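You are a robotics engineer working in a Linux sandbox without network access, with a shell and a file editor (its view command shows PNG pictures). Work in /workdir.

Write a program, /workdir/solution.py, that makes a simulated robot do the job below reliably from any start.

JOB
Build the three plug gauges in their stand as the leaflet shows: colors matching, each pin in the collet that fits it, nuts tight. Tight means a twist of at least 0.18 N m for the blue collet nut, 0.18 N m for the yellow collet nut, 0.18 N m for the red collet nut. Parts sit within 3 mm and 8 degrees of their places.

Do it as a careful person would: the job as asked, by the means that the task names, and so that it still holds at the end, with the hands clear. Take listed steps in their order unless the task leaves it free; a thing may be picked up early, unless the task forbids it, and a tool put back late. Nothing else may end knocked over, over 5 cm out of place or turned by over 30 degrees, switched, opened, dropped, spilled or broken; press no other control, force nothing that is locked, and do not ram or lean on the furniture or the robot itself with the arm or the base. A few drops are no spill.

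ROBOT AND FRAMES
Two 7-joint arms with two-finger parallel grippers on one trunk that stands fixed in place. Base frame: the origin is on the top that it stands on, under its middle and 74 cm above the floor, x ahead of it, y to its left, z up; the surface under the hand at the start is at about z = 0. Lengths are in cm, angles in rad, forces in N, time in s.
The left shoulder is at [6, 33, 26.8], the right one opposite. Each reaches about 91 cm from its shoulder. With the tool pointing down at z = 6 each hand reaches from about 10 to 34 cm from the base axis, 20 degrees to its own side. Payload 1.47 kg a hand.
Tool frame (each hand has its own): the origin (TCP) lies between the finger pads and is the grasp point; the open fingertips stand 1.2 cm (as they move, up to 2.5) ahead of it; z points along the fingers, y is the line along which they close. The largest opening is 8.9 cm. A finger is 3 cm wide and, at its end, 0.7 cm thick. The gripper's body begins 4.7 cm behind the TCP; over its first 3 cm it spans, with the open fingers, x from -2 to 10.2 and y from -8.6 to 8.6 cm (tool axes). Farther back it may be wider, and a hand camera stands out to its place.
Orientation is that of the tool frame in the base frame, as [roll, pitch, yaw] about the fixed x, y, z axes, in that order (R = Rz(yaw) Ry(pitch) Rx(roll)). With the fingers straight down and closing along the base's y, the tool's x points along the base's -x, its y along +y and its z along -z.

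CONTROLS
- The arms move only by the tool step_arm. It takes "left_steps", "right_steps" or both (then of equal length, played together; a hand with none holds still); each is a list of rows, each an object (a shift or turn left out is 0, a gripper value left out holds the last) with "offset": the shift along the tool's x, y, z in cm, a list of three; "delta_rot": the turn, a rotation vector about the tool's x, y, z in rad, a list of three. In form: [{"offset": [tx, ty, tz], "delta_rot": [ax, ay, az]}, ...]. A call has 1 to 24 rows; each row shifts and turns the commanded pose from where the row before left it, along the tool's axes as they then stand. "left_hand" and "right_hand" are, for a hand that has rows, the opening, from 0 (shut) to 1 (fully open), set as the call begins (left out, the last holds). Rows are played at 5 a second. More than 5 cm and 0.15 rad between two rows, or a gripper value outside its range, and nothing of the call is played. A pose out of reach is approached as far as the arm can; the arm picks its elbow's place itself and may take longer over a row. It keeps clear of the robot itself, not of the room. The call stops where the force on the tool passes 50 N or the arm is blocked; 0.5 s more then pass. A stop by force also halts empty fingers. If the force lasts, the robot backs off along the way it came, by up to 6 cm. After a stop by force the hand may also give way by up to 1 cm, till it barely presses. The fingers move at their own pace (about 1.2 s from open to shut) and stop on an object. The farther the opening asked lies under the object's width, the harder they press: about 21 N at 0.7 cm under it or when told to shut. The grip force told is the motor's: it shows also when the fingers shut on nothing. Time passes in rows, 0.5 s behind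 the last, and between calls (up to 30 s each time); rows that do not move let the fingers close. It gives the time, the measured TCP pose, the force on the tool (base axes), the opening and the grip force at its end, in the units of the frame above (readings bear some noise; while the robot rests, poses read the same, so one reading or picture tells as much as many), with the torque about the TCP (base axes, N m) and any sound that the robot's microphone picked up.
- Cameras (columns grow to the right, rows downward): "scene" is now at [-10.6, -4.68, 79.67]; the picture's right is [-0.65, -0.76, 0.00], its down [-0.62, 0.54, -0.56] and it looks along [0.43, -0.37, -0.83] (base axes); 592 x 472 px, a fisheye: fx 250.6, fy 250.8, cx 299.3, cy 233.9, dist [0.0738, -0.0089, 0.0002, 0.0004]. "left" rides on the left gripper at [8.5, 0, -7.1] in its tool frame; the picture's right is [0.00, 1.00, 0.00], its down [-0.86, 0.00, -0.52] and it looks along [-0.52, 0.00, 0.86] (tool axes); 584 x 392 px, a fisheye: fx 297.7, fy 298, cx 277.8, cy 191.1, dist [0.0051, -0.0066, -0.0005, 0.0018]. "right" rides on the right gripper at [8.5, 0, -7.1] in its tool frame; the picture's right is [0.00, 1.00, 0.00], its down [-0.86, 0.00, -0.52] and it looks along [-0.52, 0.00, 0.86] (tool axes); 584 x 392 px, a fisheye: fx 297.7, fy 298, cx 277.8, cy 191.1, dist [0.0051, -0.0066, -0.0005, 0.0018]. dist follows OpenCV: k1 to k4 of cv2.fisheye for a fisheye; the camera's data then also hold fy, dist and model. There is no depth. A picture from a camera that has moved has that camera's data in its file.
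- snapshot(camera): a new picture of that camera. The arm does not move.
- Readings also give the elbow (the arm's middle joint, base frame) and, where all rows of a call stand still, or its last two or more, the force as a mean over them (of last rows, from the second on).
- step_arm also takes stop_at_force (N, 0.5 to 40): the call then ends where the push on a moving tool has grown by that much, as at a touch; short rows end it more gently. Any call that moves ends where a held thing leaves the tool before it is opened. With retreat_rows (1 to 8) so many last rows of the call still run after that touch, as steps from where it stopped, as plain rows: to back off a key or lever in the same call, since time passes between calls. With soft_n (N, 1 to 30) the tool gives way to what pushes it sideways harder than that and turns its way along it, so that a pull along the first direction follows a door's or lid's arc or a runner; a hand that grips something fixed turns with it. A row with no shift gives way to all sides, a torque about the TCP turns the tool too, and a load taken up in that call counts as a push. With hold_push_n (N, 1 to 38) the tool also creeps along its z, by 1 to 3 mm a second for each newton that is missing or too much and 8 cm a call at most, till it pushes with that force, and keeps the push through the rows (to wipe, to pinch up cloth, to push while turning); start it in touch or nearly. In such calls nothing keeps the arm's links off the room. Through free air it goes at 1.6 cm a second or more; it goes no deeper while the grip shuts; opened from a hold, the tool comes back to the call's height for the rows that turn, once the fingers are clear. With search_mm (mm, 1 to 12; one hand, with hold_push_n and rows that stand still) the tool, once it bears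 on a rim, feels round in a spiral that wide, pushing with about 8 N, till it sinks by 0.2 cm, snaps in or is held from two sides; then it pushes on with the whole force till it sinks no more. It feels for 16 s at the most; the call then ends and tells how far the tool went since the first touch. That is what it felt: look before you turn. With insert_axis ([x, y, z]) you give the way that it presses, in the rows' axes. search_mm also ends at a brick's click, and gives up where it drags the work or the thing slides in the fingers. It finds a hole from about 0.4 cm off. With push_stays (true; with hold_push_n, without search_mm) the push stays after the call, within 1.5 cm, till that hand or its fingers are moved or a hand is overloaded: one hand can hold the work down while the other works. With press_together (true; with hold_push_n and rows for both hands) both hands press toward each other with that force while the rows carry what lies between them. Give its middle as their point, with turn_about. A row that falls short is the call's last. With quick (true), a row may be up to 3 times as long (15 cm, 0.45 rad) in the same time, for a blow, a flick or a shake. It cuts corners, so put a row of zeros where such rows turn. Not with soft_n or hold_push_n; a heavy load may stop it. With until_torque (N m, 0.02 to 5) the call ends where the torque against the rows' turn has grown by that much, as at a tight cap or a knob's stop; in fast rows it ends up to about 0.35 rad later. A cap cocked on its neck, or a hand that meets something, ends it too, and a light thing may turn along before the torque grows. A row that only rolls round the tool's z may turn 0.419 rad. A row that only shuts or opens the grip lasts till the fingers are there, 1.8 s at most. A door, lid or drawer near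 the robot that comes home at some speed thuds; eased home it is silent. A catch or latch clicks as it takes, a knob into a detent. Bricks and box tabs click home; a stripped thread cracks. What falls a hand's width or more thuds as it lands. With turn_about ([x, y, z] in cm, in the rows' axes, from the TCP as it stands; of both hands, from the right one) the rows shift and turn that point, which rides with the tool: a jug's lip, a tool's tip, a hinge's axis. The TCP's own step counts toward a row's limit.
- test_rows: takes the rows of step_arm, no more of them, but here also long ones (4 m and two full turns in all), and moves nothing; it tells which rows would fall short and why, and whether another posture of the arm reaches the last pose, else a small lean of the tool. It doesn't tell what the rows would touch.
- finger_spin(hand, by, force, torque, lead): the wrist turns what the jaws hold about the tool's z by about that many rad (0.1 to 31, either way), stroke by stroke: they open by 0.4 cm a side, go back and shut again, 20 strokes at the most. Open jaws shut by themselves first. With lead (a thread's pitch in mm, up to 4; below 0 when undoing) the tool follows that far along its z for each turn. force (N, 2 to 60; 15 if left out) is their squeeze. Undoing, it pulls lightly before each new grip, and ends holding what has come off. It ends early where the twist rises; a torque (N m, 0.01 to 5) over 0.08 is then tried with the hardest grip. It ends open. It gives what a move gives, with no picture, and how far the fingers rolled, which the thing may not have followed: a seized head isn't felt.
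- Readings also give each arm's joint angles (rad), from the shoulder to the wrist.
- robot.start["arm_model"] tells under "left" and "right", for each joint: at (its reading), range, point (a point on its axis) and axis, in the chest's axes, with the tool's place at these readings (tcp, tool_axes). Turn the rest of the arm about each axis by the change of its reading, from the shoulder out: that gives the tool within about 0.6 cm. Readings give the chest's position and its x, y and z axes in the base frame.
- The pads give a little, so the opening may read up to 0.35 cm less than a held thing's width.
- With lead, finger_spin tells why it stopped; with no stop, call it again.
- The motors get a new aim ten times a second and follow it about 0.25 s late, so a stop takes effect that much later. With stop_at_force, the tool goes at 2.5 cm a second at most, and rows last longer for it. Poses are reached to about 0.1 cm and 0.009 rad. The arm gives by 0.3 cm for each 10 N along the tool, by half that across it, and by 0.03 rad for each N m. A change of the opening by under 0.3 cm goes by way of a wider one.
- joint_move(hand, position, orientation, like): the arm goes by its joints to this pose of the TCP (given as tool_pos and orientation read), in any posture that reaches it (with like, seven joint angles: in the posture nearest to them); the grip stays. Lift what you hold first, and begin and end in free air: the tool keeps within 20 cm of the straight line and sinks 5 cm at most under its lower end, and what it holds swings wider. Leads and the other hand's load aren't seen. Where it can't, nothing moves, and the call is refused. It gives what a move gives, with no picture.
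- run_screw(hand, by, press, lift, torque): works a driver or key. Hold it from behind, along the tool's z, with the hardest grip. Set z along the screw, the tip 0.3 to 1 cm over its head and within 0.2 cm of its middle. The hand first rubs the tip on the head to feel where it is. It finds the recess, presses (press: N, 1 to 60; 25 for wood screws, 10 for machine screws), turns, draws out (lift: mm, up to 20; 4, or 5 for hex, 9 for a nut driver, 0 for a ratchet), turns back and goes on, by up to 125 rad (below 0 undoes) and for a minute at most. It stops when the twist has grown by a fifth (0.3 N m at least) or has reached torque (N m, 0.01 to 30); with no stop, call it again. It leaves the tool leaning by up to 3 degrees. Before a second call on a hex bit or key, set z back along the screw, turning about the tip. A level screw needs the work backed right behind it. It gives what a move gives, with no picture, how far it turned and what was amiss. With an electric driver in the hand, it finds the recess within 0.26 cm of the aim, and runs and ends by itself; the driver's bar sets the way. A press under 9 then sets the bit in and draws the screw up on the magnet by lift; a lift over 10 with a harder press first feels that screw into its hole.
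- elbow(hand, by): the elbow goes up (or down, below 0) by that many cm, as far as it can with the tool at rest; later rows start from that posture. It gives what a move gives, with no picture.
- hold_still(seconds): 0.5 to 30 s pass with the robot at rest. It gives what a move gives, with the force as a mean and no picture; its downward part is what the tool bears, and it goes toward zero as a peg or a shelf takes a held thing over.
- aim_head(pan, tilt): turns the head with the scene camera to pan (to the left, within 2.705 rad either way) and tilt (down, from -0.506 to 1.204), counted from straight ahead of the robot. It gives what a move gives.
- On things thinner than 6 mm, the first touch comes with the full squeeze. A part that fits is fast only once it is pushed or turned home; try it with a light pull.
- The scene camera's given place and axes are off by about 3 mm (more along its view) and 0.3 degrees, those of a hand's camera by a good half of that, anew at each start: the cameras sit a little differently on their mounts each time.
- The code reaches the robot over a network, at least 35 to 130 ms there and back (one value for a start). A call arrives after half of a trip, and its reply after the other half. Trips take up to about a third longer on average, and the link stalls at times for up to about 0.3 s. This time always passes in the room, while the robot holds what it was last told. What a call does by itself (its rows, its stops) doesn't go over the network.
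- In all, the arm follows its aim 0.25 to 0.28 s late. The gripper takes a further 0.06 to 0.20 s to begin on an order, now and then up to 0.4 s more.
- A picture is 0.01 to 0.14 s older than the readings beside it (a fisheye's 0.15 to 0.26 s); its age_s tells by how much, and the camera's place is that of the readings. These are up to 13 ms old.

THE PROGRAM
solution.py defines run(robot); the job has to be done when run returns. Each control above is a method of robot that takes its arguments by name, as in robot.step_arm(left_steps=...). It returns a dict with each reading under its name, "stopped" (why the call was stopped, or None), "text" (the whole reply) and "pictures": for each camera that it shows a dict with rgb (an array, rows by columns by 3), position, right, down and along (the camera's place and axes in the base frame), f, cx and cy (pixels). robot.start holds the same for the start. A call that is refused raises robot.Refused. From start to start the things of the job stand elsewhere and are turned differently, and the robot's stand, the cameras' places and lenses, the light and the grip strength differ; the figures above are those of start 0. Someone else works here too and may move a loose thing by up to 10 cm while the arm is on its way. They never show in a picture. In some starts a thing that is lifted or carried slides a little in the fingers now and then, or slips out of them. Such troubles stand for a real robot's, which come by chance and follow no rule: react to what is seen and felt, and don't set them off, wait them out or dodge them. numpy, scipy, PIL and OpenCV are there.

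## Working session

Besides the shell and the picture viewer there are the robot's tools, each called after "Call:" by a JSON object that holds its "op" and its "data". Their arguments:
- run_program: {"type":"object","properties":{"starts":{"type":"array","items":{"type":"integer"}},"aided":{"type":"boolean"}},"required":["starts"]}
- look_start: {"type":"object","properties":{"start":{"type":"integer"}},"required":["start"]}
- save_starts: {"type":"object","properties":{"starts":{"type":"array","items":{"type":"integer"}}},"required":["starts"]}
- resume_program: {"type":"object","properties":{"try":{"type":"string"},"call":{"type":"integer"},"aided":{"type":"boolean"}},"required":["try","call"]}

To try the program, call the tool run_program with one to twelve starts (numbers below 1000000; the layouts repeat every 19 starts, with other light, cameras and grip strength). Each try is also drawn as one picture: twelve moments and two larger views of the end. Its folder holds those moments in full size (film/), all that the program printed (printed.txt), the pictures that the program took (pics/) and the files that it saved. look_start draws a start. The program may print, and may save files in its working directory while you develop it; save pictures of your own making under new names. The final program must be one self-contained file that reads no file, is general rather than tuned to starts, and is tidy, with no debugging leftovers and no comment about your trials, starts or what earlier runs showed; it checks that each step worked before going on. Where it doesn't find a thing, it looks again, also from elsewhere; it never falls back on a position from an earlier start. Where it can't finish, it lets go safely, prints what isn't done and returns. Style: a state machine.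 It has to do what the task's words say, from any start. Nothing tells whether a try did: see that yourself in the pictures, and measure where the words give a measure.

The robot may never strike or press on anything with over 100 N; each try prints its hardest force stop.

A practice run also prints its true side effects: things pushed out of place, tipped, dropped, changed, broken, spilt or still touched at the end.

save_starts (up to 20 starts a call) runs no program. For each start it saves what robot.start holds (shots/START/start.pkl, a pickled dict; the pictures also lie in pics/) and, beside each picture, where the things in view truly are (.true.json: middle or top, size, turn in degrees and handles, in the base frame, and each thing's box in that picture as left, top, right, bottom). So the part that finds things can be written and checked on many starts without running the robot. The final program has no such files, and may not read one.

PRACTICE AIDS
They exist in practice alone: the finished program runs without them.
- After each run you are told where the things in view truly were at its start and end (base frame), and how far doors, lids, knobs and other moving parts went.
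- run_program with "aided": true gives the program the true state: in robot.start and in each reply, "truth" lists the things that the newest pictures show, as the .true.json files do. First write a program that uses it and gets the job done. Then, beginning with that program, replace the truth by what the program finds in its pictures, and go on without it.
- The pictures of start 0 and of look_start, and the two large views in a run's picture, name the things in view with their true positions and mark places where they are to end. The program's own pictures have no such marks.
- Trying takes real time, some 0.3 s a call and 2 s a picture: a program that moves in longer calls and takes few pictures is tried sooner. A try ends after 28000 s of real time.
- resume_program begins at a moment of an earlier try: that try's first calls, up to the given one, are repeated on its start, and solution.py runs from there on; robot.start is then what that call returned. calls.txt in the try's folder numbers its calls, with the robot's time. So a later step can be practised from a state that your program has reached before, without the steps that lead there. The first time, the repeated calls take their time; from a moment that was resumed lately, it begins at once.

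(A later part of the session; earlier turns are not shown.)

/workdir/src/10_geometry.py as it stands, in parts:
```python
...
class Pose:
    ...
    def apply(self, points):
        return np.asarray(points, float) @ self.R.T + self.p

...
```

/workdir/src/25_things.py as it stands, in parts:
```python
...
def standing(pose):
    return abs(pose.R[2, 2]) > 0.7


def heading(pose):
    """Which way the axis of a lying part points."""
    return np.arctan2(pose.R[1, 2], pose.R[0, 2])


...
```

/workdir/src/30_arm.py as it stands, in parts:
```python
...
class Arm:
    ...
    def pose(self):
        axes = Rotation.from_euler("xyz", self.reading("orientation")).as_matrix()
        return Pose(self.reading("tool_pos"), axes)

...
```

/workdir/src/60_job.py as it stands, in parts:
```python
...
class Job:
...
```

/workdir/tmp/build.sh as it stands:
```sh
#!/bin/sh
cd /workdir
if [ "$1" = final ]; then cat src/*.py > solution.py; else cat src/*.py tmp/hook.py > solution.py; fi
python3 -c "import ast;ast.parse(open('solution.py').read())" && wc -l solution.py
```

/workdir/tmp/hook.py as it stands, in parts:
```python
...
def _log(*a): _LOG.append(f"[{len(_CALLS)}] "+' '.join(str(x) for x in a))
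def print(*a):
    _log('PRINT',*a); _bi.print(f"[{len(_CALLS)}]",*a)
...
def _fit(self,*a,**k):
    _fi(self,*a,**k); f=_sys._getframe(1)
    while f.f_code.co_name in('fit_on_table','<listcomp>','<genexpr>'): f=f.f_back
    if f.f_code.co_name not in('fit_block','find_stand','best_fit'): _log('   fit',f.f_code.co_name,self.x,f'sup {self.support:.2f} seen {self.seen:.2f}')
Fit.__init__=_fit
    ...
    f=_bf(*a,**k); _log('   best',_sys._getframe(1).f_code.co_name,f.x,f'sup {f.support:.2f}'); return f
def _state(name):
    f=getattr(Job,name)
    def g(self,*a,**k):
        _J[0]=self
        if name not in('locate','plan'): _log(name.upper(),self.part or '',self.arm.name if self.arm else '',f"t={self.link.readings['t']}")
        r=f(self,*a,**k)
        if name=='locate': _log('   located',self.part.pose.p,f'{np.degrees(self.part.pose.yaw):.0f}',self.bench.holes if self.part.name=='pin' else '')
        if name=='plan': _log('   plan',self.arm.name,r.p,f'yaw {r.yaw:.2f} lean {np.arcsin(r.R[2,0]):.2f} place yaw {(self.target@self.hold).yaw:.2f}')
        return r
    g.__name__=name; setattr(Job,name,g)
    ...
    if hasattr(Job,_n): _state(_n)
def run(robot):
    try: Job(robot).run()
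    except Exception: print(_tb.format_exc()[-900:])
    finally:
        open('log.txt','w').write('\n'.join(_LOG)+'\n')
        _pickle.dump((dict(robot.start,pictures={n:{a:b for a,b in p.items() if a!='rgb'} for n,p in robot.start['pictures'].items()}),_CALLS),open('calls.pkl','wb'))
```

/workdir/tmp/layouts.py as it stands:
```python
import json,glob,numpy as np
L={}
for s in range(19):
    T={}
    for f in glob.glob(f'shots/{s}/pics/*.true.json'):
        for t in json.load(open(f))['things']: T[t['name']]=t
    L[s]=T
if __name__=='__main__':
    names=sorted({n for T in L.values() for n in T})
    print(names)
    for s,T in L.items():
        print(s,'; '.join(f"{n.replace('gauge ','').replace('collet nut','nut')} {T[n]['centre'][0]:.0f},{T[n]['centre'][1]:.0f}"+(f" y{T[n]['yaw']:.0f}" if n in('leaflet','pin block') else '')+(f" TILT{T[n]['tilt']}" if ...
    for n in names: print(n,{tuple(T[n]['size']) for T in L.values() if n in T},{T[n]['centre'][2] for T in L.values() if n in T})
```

```bash
cd /workdir; python3 - <<'E'
s=open('tmp/hook.py').read()
s=s.replace("""    while f.f_code.co_name in('fit_on_table','<listcomp>','<genexpr>'): f=f.f_back
    if f.f_code.co_name not in('fit_block','find_stand','best_fit'): _log""","""    while f.f_code.co_name in('fit_on_table','fit_part','<listcomp>','<genexpr>'): f=f.f_back
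    if f.f_code.co_name not in('fit_block','find_stand','best_fit','refine','identify'): _log""")
a=s.index("def _state(name):"); b=s.index("def run(robot):")
s=s[:a]+'''import time as _time
def _desc(part):
    p=part.pose
    return 'None' if p is None else f"{p.apply(part.middle)} yaw {np.degrees(p.yaw if standing(p) else heading(p)):.0f} tilt {np.degrees(np.arccos(np.clip(p.R[2,2],-1,1))):.0f}"
def _wrapb(name):
    f=getattr(Bench,name)
    def g(self,*a,**k):
        r=f(self,*a,**k)
        part=[x for x in a if isinstance(x,Part)]
        if name=='find_parts': _log('   find_parts doubtful',[str(p) for p in self.parts if p.doubtful])
        else: _log('  ',name,r,_desc(part[0]) if part else '')
        return r
    setattr(Bench,name,g)
for _n in 'refine identify in_gauge find_parts find_block'.split(): _wrapb(_n)
def _state(name):
    f=getattr(Job,name)
    def g(self,*a,**k):
        _J[0]=self; t0=_time.process_time()
        if name not in('locate','plan','measure_hold','look_around'): _log(name.upper(),self.part or '',self.arm.name if self.arm else '',f"t={self.link.readings['t']}")
        if name in _INJECT: _INJECT[name](self)
        r=f(self,*a,**k)
        if name=='calibrate': _log('   hemmed',[str(p) for p in self.hemmed],self.bench.holes)
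        if name=='measure_hold': _log('   hold',self.hold.p,f'lean {self.hold.lean:.3f}')
        if name=='plan':
            r_=self.part.pose@self.hold; _log('   plan',self.arm.name,r_.p,f'yaw {r_.yaw:.2f} lean {r_.lean:.2f} hold {self.hold.p} {self.hold.lean:.2f} cpu {_time.process_time()-t0:.1f}')
        return r
    g.__name__=name; setattr(Job,name,g)
_INJECT={}
for _n in 'survey calibrate examine approach locate plan grasp carry insert confirm press tighten recover finish set_down measure_hold look_around'.split():
    if hasattr(Job,_n): _state(_n)
'''+s[b:]
s=s.replace("""    try: Job(robot).run()
    except Exception: print(_tb.format_exc()[-900:])
""","""    try: Job(robot).run()
    except Exception: print(_tb.format_exc()[-900:])
    else: print('t',_J[0].link.readings['t'],'cpu',round(_time.process_time()))
""")
open('tmp/hook.py','w').write(s)
E
tmp/build.sh; python3 tmp/layouts.py | head -21 | cut -c1-330
```

```text
1854 solution.py
['blue collet', 'blue collet nut', 'blue gauge handle', 'calculator', 'leaflet', 'medium gauge pin', 'mug', 'pin block', 'red collet', 'red collet nut', 'red gauge handle', 'thick gauge pin', 'thin gauge pin', 'yellow collet', 'yellow collet nut', 'yellow gauge handle']
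0 blue collet 34,-16; blue nut 35,-41; blue handle 38,-26; leaflet 59,-29 y-93; medium pin 37,-50; mug 62,20; pin block 39,-54 y-70; red collet 38,-18; red nut 35,-35; red handle 15,-22; thick pin 39,-54; thin pin 40,-58; yellow collet 27,4; yellow nut 8,-46; yellow handle 32,21
1 blue collet 1,18; blue nut 10,-1; blue handle 10,11; leaflet 46,6 y-91; medium pin 26,-23; pin block 25,-27 y-97; red collet 26,18; red nut 17,-30; red handle 1,10; thick pin 25,-27; thin pin 25,-32; yellow collet 21,-1; yellow nut 29,-8; yellow handle 17,-20
2 blue collet 31,18; blue nut 20,-10; blue handle 49,20; leaflet 57,-20 y-78; medium pin 31,-41; mug 62,30; pin block 32,-45 y-79; red collet 32,-12; red nut 39,-22; red handle 25,14; thick pin 32,-45; thin pin 32,-50; yellow collet 40,4; yellow nut 20,-35; yellow handle 14,3
3 blue collet 29,5; blue nut 34,6; blue handle 34,18; leaflet 55,-12 y-88; medium pin 33,-22; mug 58,40; pin block 30,-25 y-125; red collet 27,33; red nut 30,-11; red handle 2,8; thick pin 30,-25; thin pin 28,-29; yellow collet 36,27; yellow nut 1,-16; yellow handle 31,-1
4 blue collet 45,5; blue nut 14,-4; blue handle 35,-1; calculator 62,-37; leaflet 61,6 y-91; medium pin 32,-23; pin block 34,-27 y-59; red collet 46,24; red nut 13,-25; red handle 46,10; thick pin 34,-27; thin pin 37,-30; yellow collet 25,24; yellow nut 11,-14; yellow handle 12,3
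5 blue collet 35,-25; blue nut 18,-17; blue handle 27,3; calculator 62,-57; leaflet 56,-23 y-92; medium pin 29,-39; mug 62,30; pin block 30,-44 y-83; red collet 38,-19; red nut 34,-14; red handle 20,20; thick pin 30,-44; thin pin 30,-48; yellow collet 28,22; yellow nut 32,-32; yellow handle 21,-1
6 blue collet 36,-10; blue nut 28,-51; blue handle 35,-6; calculator 56,-47; leaflet 54,-2 y-86; medium pin 28,-32; pin block 28,-37 y-86; red collet 32,7; red nut 40,-31; red handle 40,6; thick pin 28,-37; thin pin 29,-41; yellow collet 29,26; yellow nut 38,-24; yellow handle 29,-8
7 blue collet 20,4; blue nut 32,-25; blue handle 20,26; leaflet 60,2 y-90; medium pin 42,-14; mug 62,40; pin block 42,-19 y-79; red collet 44,5; red nut 42,-6; red handle 28,26; thick pin 42,-19; thin pin 43,-23; yellow collet 36,13; yellow nut 13,-7; yellow handle 16,-0
8 blue collet 24,16; blue nut 37,-11; blue handle 30,1; leaflet 54,-14 y-87; medium pin 34,-31; mug 58,35; pin block 32,-35 y-115; red collet 31,-11; red nut 17,-39; red handle 10,15; thick pin 32,-35; thin pin 31,-39; yellow collet 22,10; yellow nut 33,-19; yellow handle 32,8
9 blue collet 20,19; blue nut 39,-37; blue handle 32,17; calculator 56,-42; leaflet 54,-6 y-89; medium pin 26,-27; mug 58,45; pin block 26,-32 y-96; red collet 31,10; red nut 16,-21; red handle 22,27; thick pin 26,-32; thin pin 26,-36; yellow collet 6,22; yellow nut 38,-15; yellow handle 40,-4
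10 blue collet 35,6; blue nut 40,-24; blue handle 30,24; leaflet 60,1 y-91; medium pin 33,-26; mug 62,40; pin block 31,-30 y-115; red collet 38,26; red nut 26,-48; red handle 29,14; thick pin 31,-30; thin pin 29,-34; yellow collet 14,18; yellow nut 36,-13; yellow handle 15,13
11 blue collet 44,19; blue nut 35,-36; blue handle 35,44; leaflet 60,14 y-85; medium pin 29,-16; mug 62,50; pin block 28,-20 y-101; red collet 13,43; red nut 36,11; red handle 15,13; thick pin 28,-20; thin pin 27,-25; yellow collet 13,8; yellow nut 34,-5; yellow handle 38,4
12 blue collet 15,16; blue nut 36,-41; blue handle 22,32; leaflet 60,6 y-88; medium pin 42,-16; mug 62,40; pin block 40,-20 y-119; red collet 32,10; red nut 25,-35; red handle 38,-0; thick pin 40,-20; thin pin 38,-24; yellow collet 28,27; yellow nut 37,-6; yellow handle 39,10
13 blue collet 14,26; blue nut 39,9; blue handle 36,1; leaflet 60,4 y-85; medium pin 36,-21; mug 62,50; pin block 34,-25 y-108; red collet 45,16; red nut 17,-24; red handle 32,34; thick pin 34,-25; thin pin 33,-29; yellow collet 41,33; yellow nut 7,-10; yellow handle 43,42
14 blue collet 19,37; blue nut 22,10; blue handle 27,17; leaflet 49,6 y-90; medium pin 25,-16; mug 52,55; red collet 22,51; red nut 15,-24; red handle 34,18; thick pin 26,-21; thin pin 26,-25; yellow collet 37,33; yellow nut 28,7; yellow handle 9,10
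15 blue collet 21,7; blue nut 43,-8; blue handle 14,20; leaflet 58,11 y-89; medium pin 26,-24; mug 62,45; pin block 25,-28 y-111; red collet 45,3; red nut 47,-26; red handle 19,17; thick pin 25,-28; thin pin 23,-32; yellow collet 20,24; yellow nut 55,-22; yellow handle 33,24
16 blue collet 10,9; blue nut 27,-43; blue handle 5,-8; leaflet 58,-24 y-83; medium pin 35,-45; mug 62,20; pin block 36,-49 y-78; red collet 37,1; red nut 25,-66; red handle 28,1; thick pin 36,-49; thin pin 37,-53; yellow collet 42,-21; yellow nut 42,-63; yellow handle 38,-28
17 blue collet 41,-10; blue nut 36,-18; blue handle 12,12; calculator 62,-57; leaflet 60,-11 y-92; medium pin 29,-36; mug 62,30; pin block 32,-40 y-53; red collet 28,5; red nut 40,-3; red handle 12,-5; thick pin 32,-40; thin pin 34,-44; yellow collet 18,8; yellow nut 16,-15; yellow handle 39,3
18 blue collet 45,2; blue nut 20,-29; blue handle 35,-1; calculator 62,-37; leaflet 60,2 y-96; medium pin 40,-16; pin block 40,-21 y-88; red collet 39,33; red nut 38,-8; red handle 32,33; thick pin 40,-21; thin pin 40,-25; yellow collet 20,33; yellow nut 32,-12; yellow handle 44,35
blue collet {(2.1, 2.1, 2.9)} {1.5}
```

Call:
{"op": "run_program", "data": {"starts": [47], "aided": true}}

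```text
start 47: the program ran to its end; ended at 916 s after 504 calls; force stops 0; side effects: none; picture: runs/016_start47/film.png
truly, at the start (base frame, cm): blue gauge handle middle [32.5, 17.4, 4.1], turned -13.0 degrees; blue collet middle [19.5, 18.9, 1.5], turned -153.0 degrees; thin gauge pin middle [25.5, -36.1, 3.7], turned -96.0 degrees; yellow gauge handle middle [40.4, -4.1, 4.1], turned -89.0 degrees; yellow collet middle [6.0, 22.4, 1.5], turned -31.0 degrees; medium gauge pin middle [26.4, -27.1, 3.7], turned -96.0 degrees; red gauge handle middle [22.1, 27.0, 4.1], turned -29.0 degrees; red collet middle [30.6, 9.8, 1.5], turned -60.0 degrees; thick gauge pin middle [25.9, -31.6, 3.7], turned -96.0 degrees; blue collet nut middle [39.4, -37.0, 1.2], turned -54.0 degrees; yellow collet nut middle [38.5, -14.8, 1.2], turned 60.0 degrees; red collet nut middle [16.5, -21.2, 1.2], turned -15.0 degrees; leaflet middle [54.5, -6.2, 13.3], turned -89.0 degrees; pin block middle [25.9, -31.6, 1.3], turned -96.0 degrees; mug middle [57.5, 45.0, 4.8], turned 50.0 degrees
truly, at the end (base frame, cm): blue gauge handle middle [21.5, 8.0, 5.3], turned -30.0 degrees; thin gauge pin middle [21.5, 8.0, 10.4], turned 14.0 degrees; yellow gauge handle middle [21.5, 0.0, 5.3], turned -31.0 degrees; medium gauge pin middle [21.5, 0.1, 10.4], turned 163.0 degrees; red gauge handle middle [21.5, -8.0, 5.3], turned 30.0 degrees; thick gauge pin middle [21.4, -8.0, 10.4], turned 90.0 degrees; blue collet nut middle [21.5, 8.0, 9.5], turned 101.0 degrees; yellow collet nut middle [21.5, 0.0, 9.5], turned -71.0 degrees; red collet nut middle [21.5, -8.0, 9.5], turned 36.0 degrees; pin block middle [25.9, -31.6, 1.3], turned -96.0 degrees; mug middle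 [57.5, 45.0, 4.8], turned 50.0 degrees; calculator middle [56.5, -42.0, 1.0], turned -104.0 degrees
[504] All three gauges are built and their nuts are tight.
[504] t 916.3 cpu 42
```

```bash
cd /workdir; grep -v "^\[[0-9]*\]    \(true\|find_parts\)" runs/016_start47/log.txt | cut -c1-190 | head -150
```

```text
[0] SURVEY   t=0.0
[21]    find_block True 
[21] CALIBRATE   t=29.4
[37]    fit calibrate [ 0.07  0.17 -0.    0.2  -0.01 -0.05 -0.   -0.   -0.  ] sup 0.96 seen 0.99
[41]    joint_move {'hand': 'left', 'position': [30.8, 43.66, 36.09], 'orientation': [-3.138, -0.448, -1.642], 'like': [-0.4, -0.5, 0.0, 2.1, -0.3, 1.7, -2.1]} [30.82, 43.69, 36.11] F [-0.3,
[57]    fit calibrate [ 0.   -0.   -0.   -0.   -0.02  0.15 -0.   -0.01  0.  ] sup 0.96 seen 0.99
[57]    hemmed [] {'blue': 4.5, 'yellow': -4.5, 'red': 0.0}
[57] APPROACH blue handle right t=82.2
[60]    step_arm {'right_hand': 0.46966292134831455} [32.62, 17.36, 18.17] F [0.5, 0.5, -0.5] o 4.17 0.1  
[60]    plan right [32.64 17.44  6.2 ] yaw 3.14 lean 0.00 hold [0.  0.  6.2] 0.00 cpu 0.1
[62]    refine 0.903322393243963 [32.52 17.43  4.1 ] yaw -42 tilt 0
[65]    step_arm {'right_hand': 0.46966292134831467} [32.52, 17.53, 18.28] F [-0.8, 0.1, -0.2] o 4.17 0.0  
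[65]    plan right [32.52 17.43  6.2 ] yaw -2.83 lean 0.00 hold [0.  0.  6.2] 0.00 cpu 0.2
[67]    refine 0.9390257667092716 [32.49 17.44  4.1 ] yaw -42 tilt 0
[70]    refine 0.9314502743508318 [32.49 17.42  4.1 ] yaw -42 tilt 0
[70] GRASP blue handle right t=95.3
[72]    step_arm {'stop_at_force': 6} [32.33, 17.5, 6.21] F [-0.1, 0.4, -0.1] o 4.17 0.0  
[75]    step_arm {'right_hand': 0.0} [32.45, 17.42, 6.23] F [-0.4, -0.3, -0.3] o 2.37 28.0  
[77] CARRY blue handle right t=106.3
[79]    fit measure_hold [-0.01  0.02 -0.01 -0.  ] sup 0.78 seen 0.76
[79]    hold [-0.04 -0.02  6.22] lean 0.002
[81] INSERT blue handle right t=109.9
[83]    fit measure_hold [ 0.02  0.   -0.01  0.01] sup 0.84 seen 0.76
[83]    hold [-0.05 -0.03  6.21] lean -0.004
[83]    fit aim [-0.04 -0.02] sup 0.92 seen 0.92
[89]    step_arm {'stop_at_force': 4} [21.53, 8.03, 7.43] F [0.0, 0.3, -0.2] o 2.37 28.2 stopped in row 14 (right hand): the force on the tool changed by as much as was asked; the commanded 
[90]    step_arm {'hold_push_n': 7} [21.49, 8.07, 7.42] F [0.2, -2.6, 6.0] o 2.37 27.8  
[91]    step_arm {'right_hand': 0.4685393258426966} [21.49, 8.06, 7.43] F [0.0, 0.4, 0.3] o 4.12 0.0  
[94] CONFIRM blue handle right t=126.2
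[96]    MOVED blue gauge handle [21.5, 8.0, 9.4] [21.5, 8.0, 5.3] -30.0 0
[96]    best in_gauge [-0.    0.01  0.08] sup 0.90
[96]    in_gauge 1.2824160020446083 [21.5   7.97  5.3 ] yaw -60 tilt 0
[96] APPROACH yellow handle right t=127.2
[99]    joint_move {'hand': 'right', 'position': [30.85, -43.58, 35.83], 'orientation': [3.14, -0.45, 1.642], 'like': [-0.4, -0.5, 0.0, 2.1, -0.3, 1.7, -2.1]} [30.85, -43.55, 35.83] F [0.2, 
[102]    step_arm {'left_hand': 0.46966292134831455} [40.47, -4.56, 18.19] F [-1.3, -0.2, -0.8] o 4.22 0.1  
[102]    plan left [40.48 -4.48  6.2 ] yaw -0.00 lean 0.00 hold [0.  0.  6.2] 0.00 cpu 0.4
[104]    refine 0.8837757890552393 [40.37 -4.12  4.1 ] yaw 1 tilt 0
[107]    refine 0.886454191139276 [40.42 -4.14  4.1 ] yaw 0 tilt 0
[107] GRASP yellow handle left t=142.2
[109]    step_arm {'stop_at_force': 6} [40.3, -4.14, 6.4] F [0.1, 0.7, -0.1] o 4.22 0.0  
[111]    step_arm {'left_hand': 0.0} [40.45, -4.18, 6.1] F [0.2, -0.6, -0.3] o 2.41 27.7  
[113] CARRY yellow handle left t=152.1
[115]    fit measure_hold [ 0.02 -0.   -0.   -0.01] sup 0.75 seen 0.76
[115]    hold [0.07 0.   6.1 ] lean 0.006
[117] INSERT yellow handle left t=156.2
[119]    fit measure_hold [ 0.02 -0.    0.01  0.01] sup 0.78 seen 0.77
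[119]    hold [0.08 0.   6.11] lean -0.000
[119]    fit aim [-0.01 -0.03] sup 0.98 seen 0.82
[125]    step_arm {'stop_at_force': 4} [21.54, 0.01, 7.3] F [-0.8, -1.2, 0.8] o 2.41 27.8 stopped in row 14 (left hand): the force on the tool changed by as much as was asked; the commanded 
[126]    step_arm {'hold_push_n': 7} [21.55, -0.02, 7.3] F [-1.4, 2.3, 6.4] o 2.41 27.4  
[127]    step_arm {'left_hand': 0.4730337078651685} [21.55, -0.01, 7.3] F [-0.4, -0.4, -0.2] o 4.23 0.1  
[130] CONFIRM yellow handle left t=172.8
[132]    MOVED yellow gauge handle [21.5, 0.0, 9.4] [21.5, 0.0, 5.3] -30.0 0
[132]    best in_gauge [ 0.01 -0.03 -0.02] sup 0.88
[132]    in_gauge 1.1753047687411118 [21.5  -0.04  5.3 ] yaw 60 tilt 0
[132] APPROACH red handle left t=173.7
[135]    joint_move {'hand': 'left', 'position': [30.8, 43.52, 35.89], 'orientation': [-3.142, -0.45, -1.639], 'like': [-0.4, -0.5, 0.0, 2.1, -0.3, 1.7, -2.1]} [30.81, 43.55, 35.9] F [-0.2, 
[138]    step_arm {'right_hand': 0.46966292134831455} [22.22, 23.71, 18.63] F [0.7, -0.2, -0.5] o 4.12 0.0  
[139]    step_arm {'right_hand': 0.46966292134831455} [21.85, 27.31, 18.2] F [0.4, 0.8, -0.3] o 4.12 0.1  
[139]    plan right [21.8 27.2  6.2] yaw 3.14 lean 0.00 hold [0.  0.  6.2] 0.00 cpu 0.7
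[141]    refine 0.9253369979276002 [22.07 27.01  4.1 ] yaw 0 tilt 0
[144]    refine 0.8974347166206001 [22.04 26.95  4.1 ] yaw 3 tilt 0
[144] GRASP red handle right t=190.0
[146]    step_arm {'stop_at_force': 6} [21.96, 26.87, 6.22] F [-0.2, -0.2, -0.6] o 4.12 0.0  
[148]    step_arm {'right_hand': 0.0} [22.02, 26.93, 6.2] F [-0.3, -0.1, 0.1] o 2.39 27.8  
[150] CARRY red handle right t=200.2
[152]    fit measure_hold [-0.03  0.02  0.02  0.  ] sup 0.74 seen 0.88
[152]    hold [-0.01  0.02  6.22] lean -0.003
[154] INSERT red handle right t=206.6
[157]    fit measure_hold [0.01 0.01 0.02 0.01] sup 0.78 seen 0.88
[157]    hold [-0.    0.03  6.24] lean -0.013
[157]    fit aim [0.04 0.  ] sup 0.92 seen 0.55
[159]    step_arm {'stop_at_force': 4} [21.46, -8.05, 7.42] F [0.6, -0.3, 0.3] o 2.39 27.6 stopped in row 14 (right hand): the force on the tool changed by as much as was asked; the commande
[160]    step_arm {'hold_push_n': 7} [21.48, -8.03, 7.42] F [-1.6, -1.2, 5.6] o 2.39 28.1  
[161]    step_arm {'right_hand': 0.47078651685393264} [21.47, -8.04, 7.42] F [-0.1, -0.6, 0.3] o 4.24 0.1  
[164] CONFIRM red handle right t=220.4
[166]    MOVED red gauge handle [21.5, -7.9, 9.4] [21.5, -8.0, 5.3] 30.0 0
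[166]    best in_gauge [ 0.04 -0.01 -0.01] sup 0.83
[166]    in_gauge 1.1879130831565177 [21.52 -8.    5.3 ] yaw 60 tilt 0
[166] APPROACH blue collet right t=221.3
[169]    step_arm {'right_hand': 0.4344576266700058} [19.8, 18.92, 15.73] F [0.0, -0.1, -0.3] o 3.85 0.0  
[169]    plan right [19.68 18.88  3.71] yaw 3.14 lean 0.00 hold [0.   0.   3.71] 0.00 cpu 0.5
[171]    refine 0.9203539823008849 [19.5  18.88  1.44] yaw -0 tilt 0
[174]    refine 0.9193548387096774 [19.53 18.85  1.44] yaw -0 tilt 0
[174] GRASP blue collet right t=228.7
[176]    step_arm {'stop_at_force': 6} [19.42, 18.88, 3.74] F [-0.2, 0.4, 0.5] o 3.85 0.0  
[178]    step_arm {'right_hand': 0.0} [19.58, 18.84, 3.78] F [-0.1, 0.9, 1.1] o 2.08 28.0  
[180] CARRY blue collet right t=237.4
[182]    fit measure_hold [0.   0.03 0.   0.  ] sup 0.87 seen 0.90
[182]    hold [0.06 0.03 3.78] lean -0.004
[184] INSERT blue collet right t=240.9
[186]    fit measure_hold [ 0.01  0.   -0.01  0.01] sup 0.84 seen 0.90
[186]    hold [0.06 0.03 3.78] lean -0.012
[186]    fit aim [0.   0.02] sup 0.91 seen 0.71
[191]    step_arm {'stop_at_force': 4} [21.61, 8.05, 11.97] F [-0.5, 0.2, 0.1] o 2.08 27.6  
[192]    step_arm {'right_hand': 0.43595505617977526} [21.61, 8.04, 11.96] F [0.1, 0.3, -1.0] o 3.83 0.1  
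[195] PRESS blue collet right t=252.7
[197]    step_arm {'right_hand': 0.0} [21.55, 8.06, 17.67] F [-0.4, 0.5, 0.3] o 0.0 22.8  
[198]    step_arm {'right_hand': 0.0} [21.54, 8.06, 17.67] F [0.3, 0.4, -1.1] o 0.0 22.7  
[201]    step_arm {'stop_at_force': 4} [21.55, 7.97, 12.71] F [0.2, -0.1, 0.7] o 0.0 21.5 stopped in row 11 (right hand): the force on the tool changed by as much as was asked; the commanded
[202]    step_arm {'hold_push_n': 7} [21.6, 8.04, 12.74] F [-1.4, -1.3, 6.6] o 0.0 22.8  
[203] APPROACH yellow collet right t=264.1
[204]    test right hand would fall short: row 3, 4, 5 (row 3: the arm would meet the other arm; short by 6.1 cm and 0.279 rad; no clear posture
[205]    test right hand would fall short: row 3, 4, 5 (row 3: the arm would meet the other arm; short by 6.1 cm and 0.279 rad; no clear posture
[206]    test right hand would fall short: row 3, 4, 5 (row 3: the arm would meet the other arm; short by 5.7 cm and 0.262 rad; no clear posture
[207]    test right hand would fall short: row 3, 4, 5 (row 3: the arm would meet the other arm; short by 5.8 cm and 0.279 rad; no clear posture
[208]    test right hand would fall short: row 4, 5, 6, 7, 8 (row 4: the arm would meet the other arm; short by 2.3 cm and 0.454 rad; no clear p
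[209]    test right hand would fall short: row 4, 5, 6, 7, 8 (row 4: the arm would meet the other arm; short by 2.3 cm and 0.454 rad; no clear p
[210]    test right hand would fall short: row 4, 5, 6, 7, 8 (row 4: the arm would meet the other arm; short by 2.3 cm and 0.471 rad; no clear p
[211]    test right hand would fall short: row 4, 5, 6, 7, 8 (row 4: the arm would meet the other arm; short by 2.3 cm and 0.471 rad; no clear p
[214]    joint_move {'hand': 'right', 'position': [30.71, -43.54, 36.1], 'orientation': [3.14, -0.45, 1.642], 'like': [-0.4, -0.5, 0.0, 2.1, -0.3, 1.7, -2.1]} [30.74, -43.54, 36.1] F [-0.6, 
[217]    step_arm {'left_hand': 0.4344576266700057} [6.07, 21.78, 15.41] F [0.0, -0.4, 0.0] o 3.84 0.0  
[217]    plan left [ 6.   21.76  3.52] yaw 1.57 lean -0.50 hold [ 0.   -0.72  3.52] -0.50 cpu 5.0
[219]    MOVED blue collet [21.5, 8.0, 12.3] [21.5, 8.0, 8.9] -153.0 0
[219]    refine 0.9444214351593502 [ 6.03 22.39  1.44] yaw -0 tilt 0
[222]    refine 0.9427183919878148 [ 6.04 22.32  1.44] yaw -0 tilt 0
[222] GRASP yellow collet left t=284.6
[224]    step_arm {'stop_at_force': 6} [6.08, 21.71, 3.54] F [-1.3, -0.1, 0.5] o 3.84 0.0  
[227]    step_arm {'left_hand': 0.0} [6.07, 21.58, 3.53] F [0.6, 0.3, 0.4] o 2.11 28.0  
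[229] CARRY yellow collet left t=294.7
[231]    fit measure_hold [-0.01 -0.   -0.03  0.  ] sup 0.74 seen 0.90
[231]    hold [-0.   -0.76  3.49] lean -0.501
[233] INSERT yellow collet left t=301.2
[235]    fit measure_hold [-0.01 -0.01 -0.03 -0.  ] sup 0.67 seen 0.92
[235]    best measure_hold [-0.34 -0.01  0.54  0.04] sup 0.71
[235]    hold [-0.01 -0.74  3.47] lean -0.497
[235]    fit aim [-0.    0.04] sup 0.92 seen 0.81
[237]    step_arm {'stop_at_force': 4} [22.27, 0.08, 12.15] F [0.1, -0.1, -0.5] o 2.11 28.3  
[238]    step_arm {'left_hand': 0.4393258426966292} [22.27, 0.08, 12.15] F [0.8, 0.7, 0.2] o 3.83 0.1  
[241] PRESS yellow collet left t=309.7
[243]    step_arm {'left_hand': 0.0} [21.48, -0.09, 17.6] F [-0.4, 0.4, -0.1] o 0.0 22.6  
[244]    step_arm {'left_hand': 0.0} [21.5, -0.09, 17.6] F [-0.4, -0.8, -0.9] o 0.0 22.0  
[247]    step_arm {'stop_at_force': 4} [21.45, 0.06, 12.74] F [0.0, 0.4, 0.9] o 0.0 22.8 stopped in row 10 (left hand): the force on the tool changed by as much as was asked; the commanded p
[248]    step_arm {'hold_push_n': 7} [21.45, 0.01, 12.74] F [-0.5, 1.1, 7.3] o 0.0 21.6  
[249] APPROACH red collet left t=321.8
[252]    step_arm {'left_hand': 0.4344576266700058} [30.47, 9.58, 15.61] F [-0.2, 0.0, 0.5] o 3.89 0.0  
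[252]    plan left [30.52  9.6   3.71] yaw 3.14 lean 0.00 hold [0.   0.   3.71] 0.00 cpu 0.5
[254]    MOVED yellow collet [21.4, 0.0, 12.4] [21.5, 0.0, 8.9] 60.0 0
[254]    refine 0.9482758620689655 [30.64  9.81  1.44] yaw -0 tilt 0
[257]    refine 0.872 [30.69  9.85  1.44] yaw -0 tilt 0
[257] GRASP red collet left t=328.3
[259]    step_arm {'stop_at_force': 6} [30.72, 9.8, 3.72] F [1.0, 0.7, 0.4] o 3.89 0.1  
[260]    step_arm {'left_hand': 0.0} [30.72, 9.81, 3.71] F [0.9, -0.5, -0.5] o 2.08 28.5  
[262] CARRY red collet left t=336.0
[264]    fit measure_hold [-0.02 -0.01 -0.    0.01] sup 0.75 seen 0.90
[264]    hold [ 0.04 -0.01  3.71] lean -0.006
[266] INSERT red collet left t=340.8
[268]    fit measure_hold [ 0.   -0.    0.01  0.01] sup 0.84 seen 0.90
[268]    hold [ 0.06 -0.01  3.72] lean -0.013
[268]    fit aim [ 0.02 -0.01] sup 0.87 seen 0.72
```

Call:
{"op": "run_program", "data": {"starts": [39,38,46,54,49,52], "aided": true}}

```text
start 39: the program ran to its end; ended at 1864 s after 1216 calls; force stops 0; side effects: none; picture: runs/017_start39/film.png
truly, at the start (base frame, cm): blue gauge handle middle [9.9, 10.7, 4.1], turned 55.0 degrees; blue collet middle [1.4, 17.9, 1.5], turned 40.0 degrees; thin gauge pin middle [24.9, -31.7, 3.7], turned -97.0 degrees; yellow gauge handle middle [17.1, -19.9, 4.1], turned -120.0 degrees; yellow collet middle [20.6, -1.0, 1.5], turned 165.0 degrees; medium gauge pin middle [25.9, -22.8, 3.7], turned -97.0 degrees; red gauge handle middle [0.8, 9.6, 4.1], turned -45.0 degrees; red collet middle [26.4, 18.1, 1.5], turned 94.0 degrees; thick gauge pin middle [25.4, -27.2, 3.7], turned -97.0 degrees; blue collet nut middle [9.6, -0.7, 1.2], turned 171.0 degrees; yellow collet nut middle [29.2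, -8.3, 1.2], turned 29.0 degrees; red collet nut middle [17.3, -30.1, 1.2], turned -91.0 degrees; leaflet middle [46.0, 6.3, 13.3], turned -91.0 degrees; mug middle [52.5, 45.0, 4.8], turned 50.0 degrees; pin block middle [25.4, -27.2, 1.3], turned -97.0 degrees
truly, at the end (base frame, cm): blue gauge handle middle [16.5, 8.0, 5.3], turned 89.0 degrees; thin gauge pin middle [16.5, 8.0, 10.4], turned 17.0 degrees; yellow gauge handle middle [16.5, 0.0, 5.3], turned 89.0 degrees; medium gauge pin middle [16.5, 0.0, 10.4], turned 165.0 degrees; red gauge handle middle [16.5, -8.0, 5.3], turned 149.0 degrees; thick gauge pin middle [16.5, -8.0, 10.4], turned 94.0 degrees; blue collet nut middle [16.5, 8.0, 9.5], turned 162.0 degrees; yellow collet nut middle [16.5, 0.0, 9.5], turned -75.0 degrees; red collet nut middle [16.5, -8.0, 9.5], turned -172.0 degrees; mug middle [52.5, 45.0, 4.8], turned 50.0 degrees; pin block middle [25.4, -27.3, 1.3], turned -96.0 degrees; calculator middle [51.5, -42.0, 1.0], turned -104.0 degrees
[80] approach (red nut): no arm can take it
[111] approach (red nut): no arm can take it
[178] approach (red nut): no arm can take it
[767] grasp (yellow nut): the fingers shut on 0.00 cm
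[911] carry (red nut): it does not sit in the fingers as it should
[914] carry (red nut): it does not sit in the fingers as it should
[933] insert (red nut): it stays 4.9 cm too high
[1124] confirm (red nut): it is not seen in its place
[1216] All three gauges are built and their nuts are tight.
[1216] t 1864.4 cpu 167

start 38: the program ran to its end; ended at 886 s after 502 calls; force stops 0; side effects: none; picture: runs/017_start38/film.png
truly, at the start (base frame, cm): blue gauge handle middle [37.7, -26.2, 4.1], turned -108.0 degrees; blue collet middle [33.5, -15.5, 1.5], turned -8.0 degrees; thin gauge pin middle [40.5, -58.3, 3.7], turned -70.0 degrees; yellow gauge handle middle [31.7, 20.6, 4.1], turned 147.0 degrees; yellow collet middle [27.3, 4.1, 1.5], turned 16.0 degrees; medium gauge pin middle [37.4, -49.9, 3.7], turned -70.0 degrees; red gauge handle middle [14.9, -21.6, 4.1], turned -127.0 degrees; red collet middle [38.1, -17.8, 1.5], turned 43.0 degrees; thick gauge pin middle [38.9, -54.1, 3.7], turned -70.0 degrees; blue collet nut middle [35.3, -41.2, 1.2], turned 55.0 degrees; yellow collet nut middle [7.8, -46.3, 1.2], turned 36.0 degrees; red collet nut middle [34.9, -34.8, 1.2], turned -89.0 degrees; mug middle [62.5, 20.0, 4.8], turned 50.0 degrees; leaflet middle [59.1, -29.4, 13.3], turned -93.0 degrees; pin block middle [38.9, -54.1, 1.3], turned -70.0 degrees
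truly, at the end (base frame, cm): blue gauge handle middle [26.5, -17.0, 5.3], turned -91.0 degrees; blue collet middle [26.5, -17.0, 8.8], turned -6.0 degrees; thin gauge pin middle [26.6, -17.0, 10.4], turned -16.0 degrees; yellow gauge handle middle [26.5, -25.0, 5.3], turned 89.0 degrees; medium gauge pin middle [26.5, -25.0, 10.4], turned -13.0 degrees; red gauge handle middle [26.5, -33.0, 5.3], turned 91.0 degrees; red collet middle [26.5, -32.9, 8.8], turned 33.0 degrees; thick gauge pin middle [26.5, -32.9, 10.4], turned -76.0 degrees; blue collet nut middle [26.5, -17.0, 9.5], turned 44.0 degrees; yellow collet nut middle [26.5, -25.0, 9.5], turned 133.0 degrees; red collet nut middle [26.5, -33.0, 9.5], turned -156.0 degrees; pin block middle [38.9, -54.0, 1.3], turned -70.0 degrees; leaflet middle [59.1, -29.4, 13.3], turned -93.0 degrees
[502] All three gauges are built and their nuts are tight.
[502] t 886.2 cpu 38

start 46: the program ran to its end; ended at 925 s after 515 calls; force stops 0; side effects: none; picture: runs/017_start46/film.png
truly, at the start (base frame, cm): blue gauge handle middle [29.8, 1.3, 4.1], turned 20.0 degrees; blue collet middle [23.8, 15.8, 1.5], turned 136.0 degrees; thin gauge pin middle [30.7, -39.0, 3.7], turned -115.0 degrees; yellow gauge handle middle [32.2, 8.1, 4.1], turned -173.0 degrees; yellow collet middle [21.7, 10.0, 1.5], turned 35.0 degrees; medium gauge pin middle [34.4, -30.9, 3.7], turned -115.0 degrees; red gauge handle middle [9.5, 15.3, 4.1], turned -149.0 degrees; red collet middle [31.3, -10.9, 1.5], turned 127.0 degrees; thick gauge pin middle [32.5, -35.0, 3.7], turned -115.0 degrees; blue collet nut middle [37.0, -11.1, 1.2], turned 38.0 degrees; yellow collet nut middle [32.6, -19.0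, 1.2], turned 138.0 degrees; red collet nut middle [16.7, -38.6, 1.2], turned -112.0 degrees; leaflet middle [53.7, -14.2, 13.3], turned -87.0 degrees; pin block middle [32.5, -35.0, 1.3], turned -115.0 degrees; mug middle [57.5, 35.0, 4.8], turned 50.0 degrees
truly, at the end (base frame, cm): blue gauge handle middle [21.5, -2.0, 5.3], turned 148.0 degrees; blue collet middle [21.5, -2.0, 8.8], turned -77.0 degrees; thin gauge pin middle [21.5, -2.0, 10.4], turned 14.0 degrees; yellow gauge handle middle [21.5, -10.0, 5.3], turned 88.0 degrees; yellow collet middle [21.5, -9.9, 8.8], turned 30.0 degrees; medium gauge pin middle [21.5, -9.9, 10.4], turned -4.0 degrees; red gauge handle middle [21.5, -18.0, 5.3], turned -30.0 degrees; red collet middle [21.5, -17.9, 8.8], turned 119.0 degrees; thick gauge pin middle [21.5, -18.0, 10.4], turned -121.0 degrees; blue collet nut middle [21.5, -2.0, 9.5], turned -82.0 degrees; yellow collet nut middle [21.5, -10.0, 9.5], turned 165.0 degrees; red collet nut middle [21.5, -18.0, 9.5], turned -68.0 degrees; pin block middle [32.4, -35.0, 1.3], turned -115.0 degrees; mug middle [57.5, 35.0, 4.8], turned 50.0 degrees; calculator middle [56.5, -52.0, 1.0], turned -104.0 degrees
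[515] All three gauges are built and their nuts are tight.
[515] t 925.1 cpu 45

start 54: the program ran to its end; ended at 1130 s after 645 calls; force stops 0; side effects: none; picture: runs/017_start54/film.png
truly, at the start (base frame, cm): blue gauge handle middle [5.3, -8.2, 4.1], turned 37.0 degrees; blue collet middle [9.6, 9.3, 1.5], turned -164.0 degrees; thin gauge pin middle [36.6, -53.5, 3.7], turned -78.0 degrees; yellow gauge handle middle [37.6, -27.9, 4.1], turned -171.0 degrees; yellow collet middle [41.9, -20.6, 1.5], turned 46.0 degrees; medium gauge pin middle [34.7, -44.7, 3.7], turned -78.0 degrees; red gauge handle middle [28.5, 0.9, 4.1], turned 134.0 degrees; red collet middle [36.8, 1.3, 1.5], turned -21.0 degrees; thick gauge pin middle [35.6, -49.1, 3.7], turned -78.0 degrees; blue collet nut middle [26.7, -43.2, 1.2], turned -121.0 degrees; yellow collet nut middle [41.5, -63.2, 1.2], turned -164.0 degrees; red collet nut middle [25.3, -66.4, 1.2], turned -119.0 degrees; leaflet middle [57.8, -24.5, 13.3], turned -83.0 degrees; pin block middle [35.6, -49.1, 1.3], turned -78.0 degrees; mug middle [62.5, 20.0, 4.8], turned 50.0 degrees
truly, at the end (base frame, cm): blue gauge handle middle [26.5, -17.0, 5.3], turned 89.0 degrees; blue collet middle [26.5, -17.0, 8.8], turned 148.0 degrees; thin gauge pin middle [26.5, -17.0, 10.4], turned -17.0 degrees; yellow gauge handle middle [26.5, -25.0, 5.3], turned -91.0 degrees; yellow collet middle [26.5, -25.0, 8.8], turned -72.0 degrees; medium gauge pin middle [26.5, -25.0, 10.4], turned -15.0 degrees; red gauge handle middle [26.5, -33.0, 5.3], turned 90.0 degrees; red collet middle [26.5, -33.0, 8.8], turned -23.0 degrees; thick gauge pin middle [26.5, -33.0, 10.4], turned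 -75.0 degrees; blue collet nut middle [26.5, -17.0, 9.5], turned -19.0 degrees; yellow collet nut middle [26.5, -25.0, 9.5], turned 112.0 degrees; red collet nut middle [26.5, -33.0, 9.5], turned -169.0 degrees; pin block middle [35.6, -49.0, 1.3], turned -78.0 degrees; leaflet middle [57.8, -24.5, 13.3], turned -83.0 degrees
[78] carry (blue handle): the left arm did not get there (stopped in row 13 (left hand): the held thing left the tool; the commanded pose is now the measured one)
[467] tighten (blue nut): it is not seen in its place
[645] All three gauges are built and their nuts are tight.
[645] t 1130.1 cpu 51

start 49: the program ran to its end; ended at 1219 s after 673 calls; force stops 0; side effects: none; picture: runs/017_start49/film.png
truly, at the start (base frame, cm): blue gauge handle middle [34.9, 43.6, 4.1], turned 96.0 degrees; blue collet middle [44.2, 18.7, 1.5], turned 100.0 degrees; thin gauge pin middle [27.1, -24.6, 3.7], turned -101.0 degrees; yellow gauge handle middle [38.2, 4.5, 4.1], turned -144.0 degrees; yellow collet middle [13.4, 7.7, 1.5], turned -79.0 degrees; medium gauge pin middle [28.8, -15.7, 3.7], turned -101.0 degrees; red gauge handle middle [15.4, 13.1, 4.1], turned 167.0 degrees; thick gauge pin middle [28.0, -20.2, 3.7], turned -101.0 degrees; blue collet nut middle [34.9, -36.3, 1.2], turned -146.0 degrees; yellow collet nut middle [34.0, -4.7, 1.2], turned -112.0 degrees; red collet nut middle [36.1, 11.1, 1.2], turned -72.0 degrees; leaflet middle [59.5, 14.2, 13.3], turned -85.0 degrees; mug middle [62.5, 50.0, 4.8], turned 50.0 degrees; pin block middle [28.0, -20.2, 1.3], turned -101.0 degrees; calculator middle [61.5, -37.0, 1.0], turned -104.0 degrees
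truly, at the end (base frame, cm): blue gauge handle middle [26.5, 13.0, 5.3], turned 89.0 degrees; thin gauge pin middle [26.5, 13.0, 10.4], turned 8.0 degrees; yellow gauge handle middle [26.5, 5.0, 5.3], turned -91.0 degrees; medium gauge pin middle [26.5, 5.0, 10.4], turned 14.0 degrees; red gauge handle middle [26.5, -3.0, 5.3], turned 149.0 degrees; thick gauge pin middle [26.5, -3.0, 10.4], turned 104.0 degrees; blue collet nut middle [26.5, 13.0, 9.5], turned -113.0 degrees; yellow collet nut middle [26.5, 5.0, 9.5], turned -80.0 degrees; red collet nut middle [26.5, -3.0, 9.5], turned 127.0 degrees; pin block middle [28.0, -20.2, 1.3], turned -101.0 degrees; mug middle [62.5, 50.0, 4.8], turned 50.0 degrees
[503] carry (red nut): it has slipped in the fingers
[556] carry (red nut): it has slipped in the fingers
[673] All three gauges are built and their nuts are tight.
[673] t 1218.7 cpu 57

start 52: the program ran to its end; ended at 1054 s after 597 calls; force stops 0; side effects: none; picture: runs/017_start52/film.png
truly, at the start (base frame, cm): blue gauge handle middle [27.3, 16.7, 4.1], turned -55.0 degrees; blue collet middle [19.2, 37.4, 1.5], turned -135.0 degrees; thin gauge pin middle [26.5, -25.3, 3.7], turned -83.0 degrees; yellow gauge handle middle [8.6, 10.4, 4.1], turned 112.0 degrees; yellow collet middle [36.8, 32.6, 1.5], turned -73.0 degrees; medium gauge pin middle [25.4, -16.3, 3.7], turned -83.0 degrees; red gauge handle middle [34.4, 18.1, 4.1], turned 100.0 degrees; red collet middle [22.2, 50.8, 1.5], turned 130.0 degrees; thick gauge pin middle [26.0, -20.8, 3.7], turned -83.0 degrees; blue collet nut middle [21.8, 10.2, 1.2], turned 134.0 degrees; yellow collet nut middle [28.2, 7.0, 1.2], turned 31.0 degrees; red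 collet nut middle [14.9, -24.1, 1.2], turned 163.0 degrees; leaflet middle [48.6, 5.7, 13.3], turned -90.0 degrees; mug middle [52.5, 55.0, 4.8], turned 50.0 degrees; pin block middle [26.0, -20.8, 1.3], turned -83.0 degrees
truly, at the end (base frame, cm): blue gauge handle middle [16.5, 18.0, 5.3], turned 150.0 degrees; thin gauge pin middle [16.5, 18.0, 10.4], turned 164.0 degrees; yellow gauge handle middle [16.5, 10.0, 5.3], turned -151.0 degrees; medium gauge pin middle [16.5, 10.0, 10.4], turned -16.0 degrees; red gauge handle middle [16.5, 2.0, 5.3], turned 89.0 degrees; red collet middle [16.6, 2.0, 8.8], turned -31.0 degrees; thick gauge pin middle [16.6, 2.0, 10.4], turned 88.0 degrees; blue collet nut middle [16.5, 18.0, 9.5], turned 141.0 degrees; yellow collet nut middle [16.5, 10.0, 9.5], turned 142.0 degrees; red collet nut middle [16.5, 2.0, 9.5], turned 34.0 degrees; mug middle [52.5, 55.0, 4.8], turned 50.0 degrees; pin block middle [26.0, -20.9, 1.3], turned -83.0 degrees; calculator middle [51.5, -32.0, 1.0], turned -104.0 degrees
[510] grasp (red nut): the right arm did not get there (out of reach)
[597] All three gauges are built and their nuts are tight.
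[597] t 1053.8 cpu 63
```

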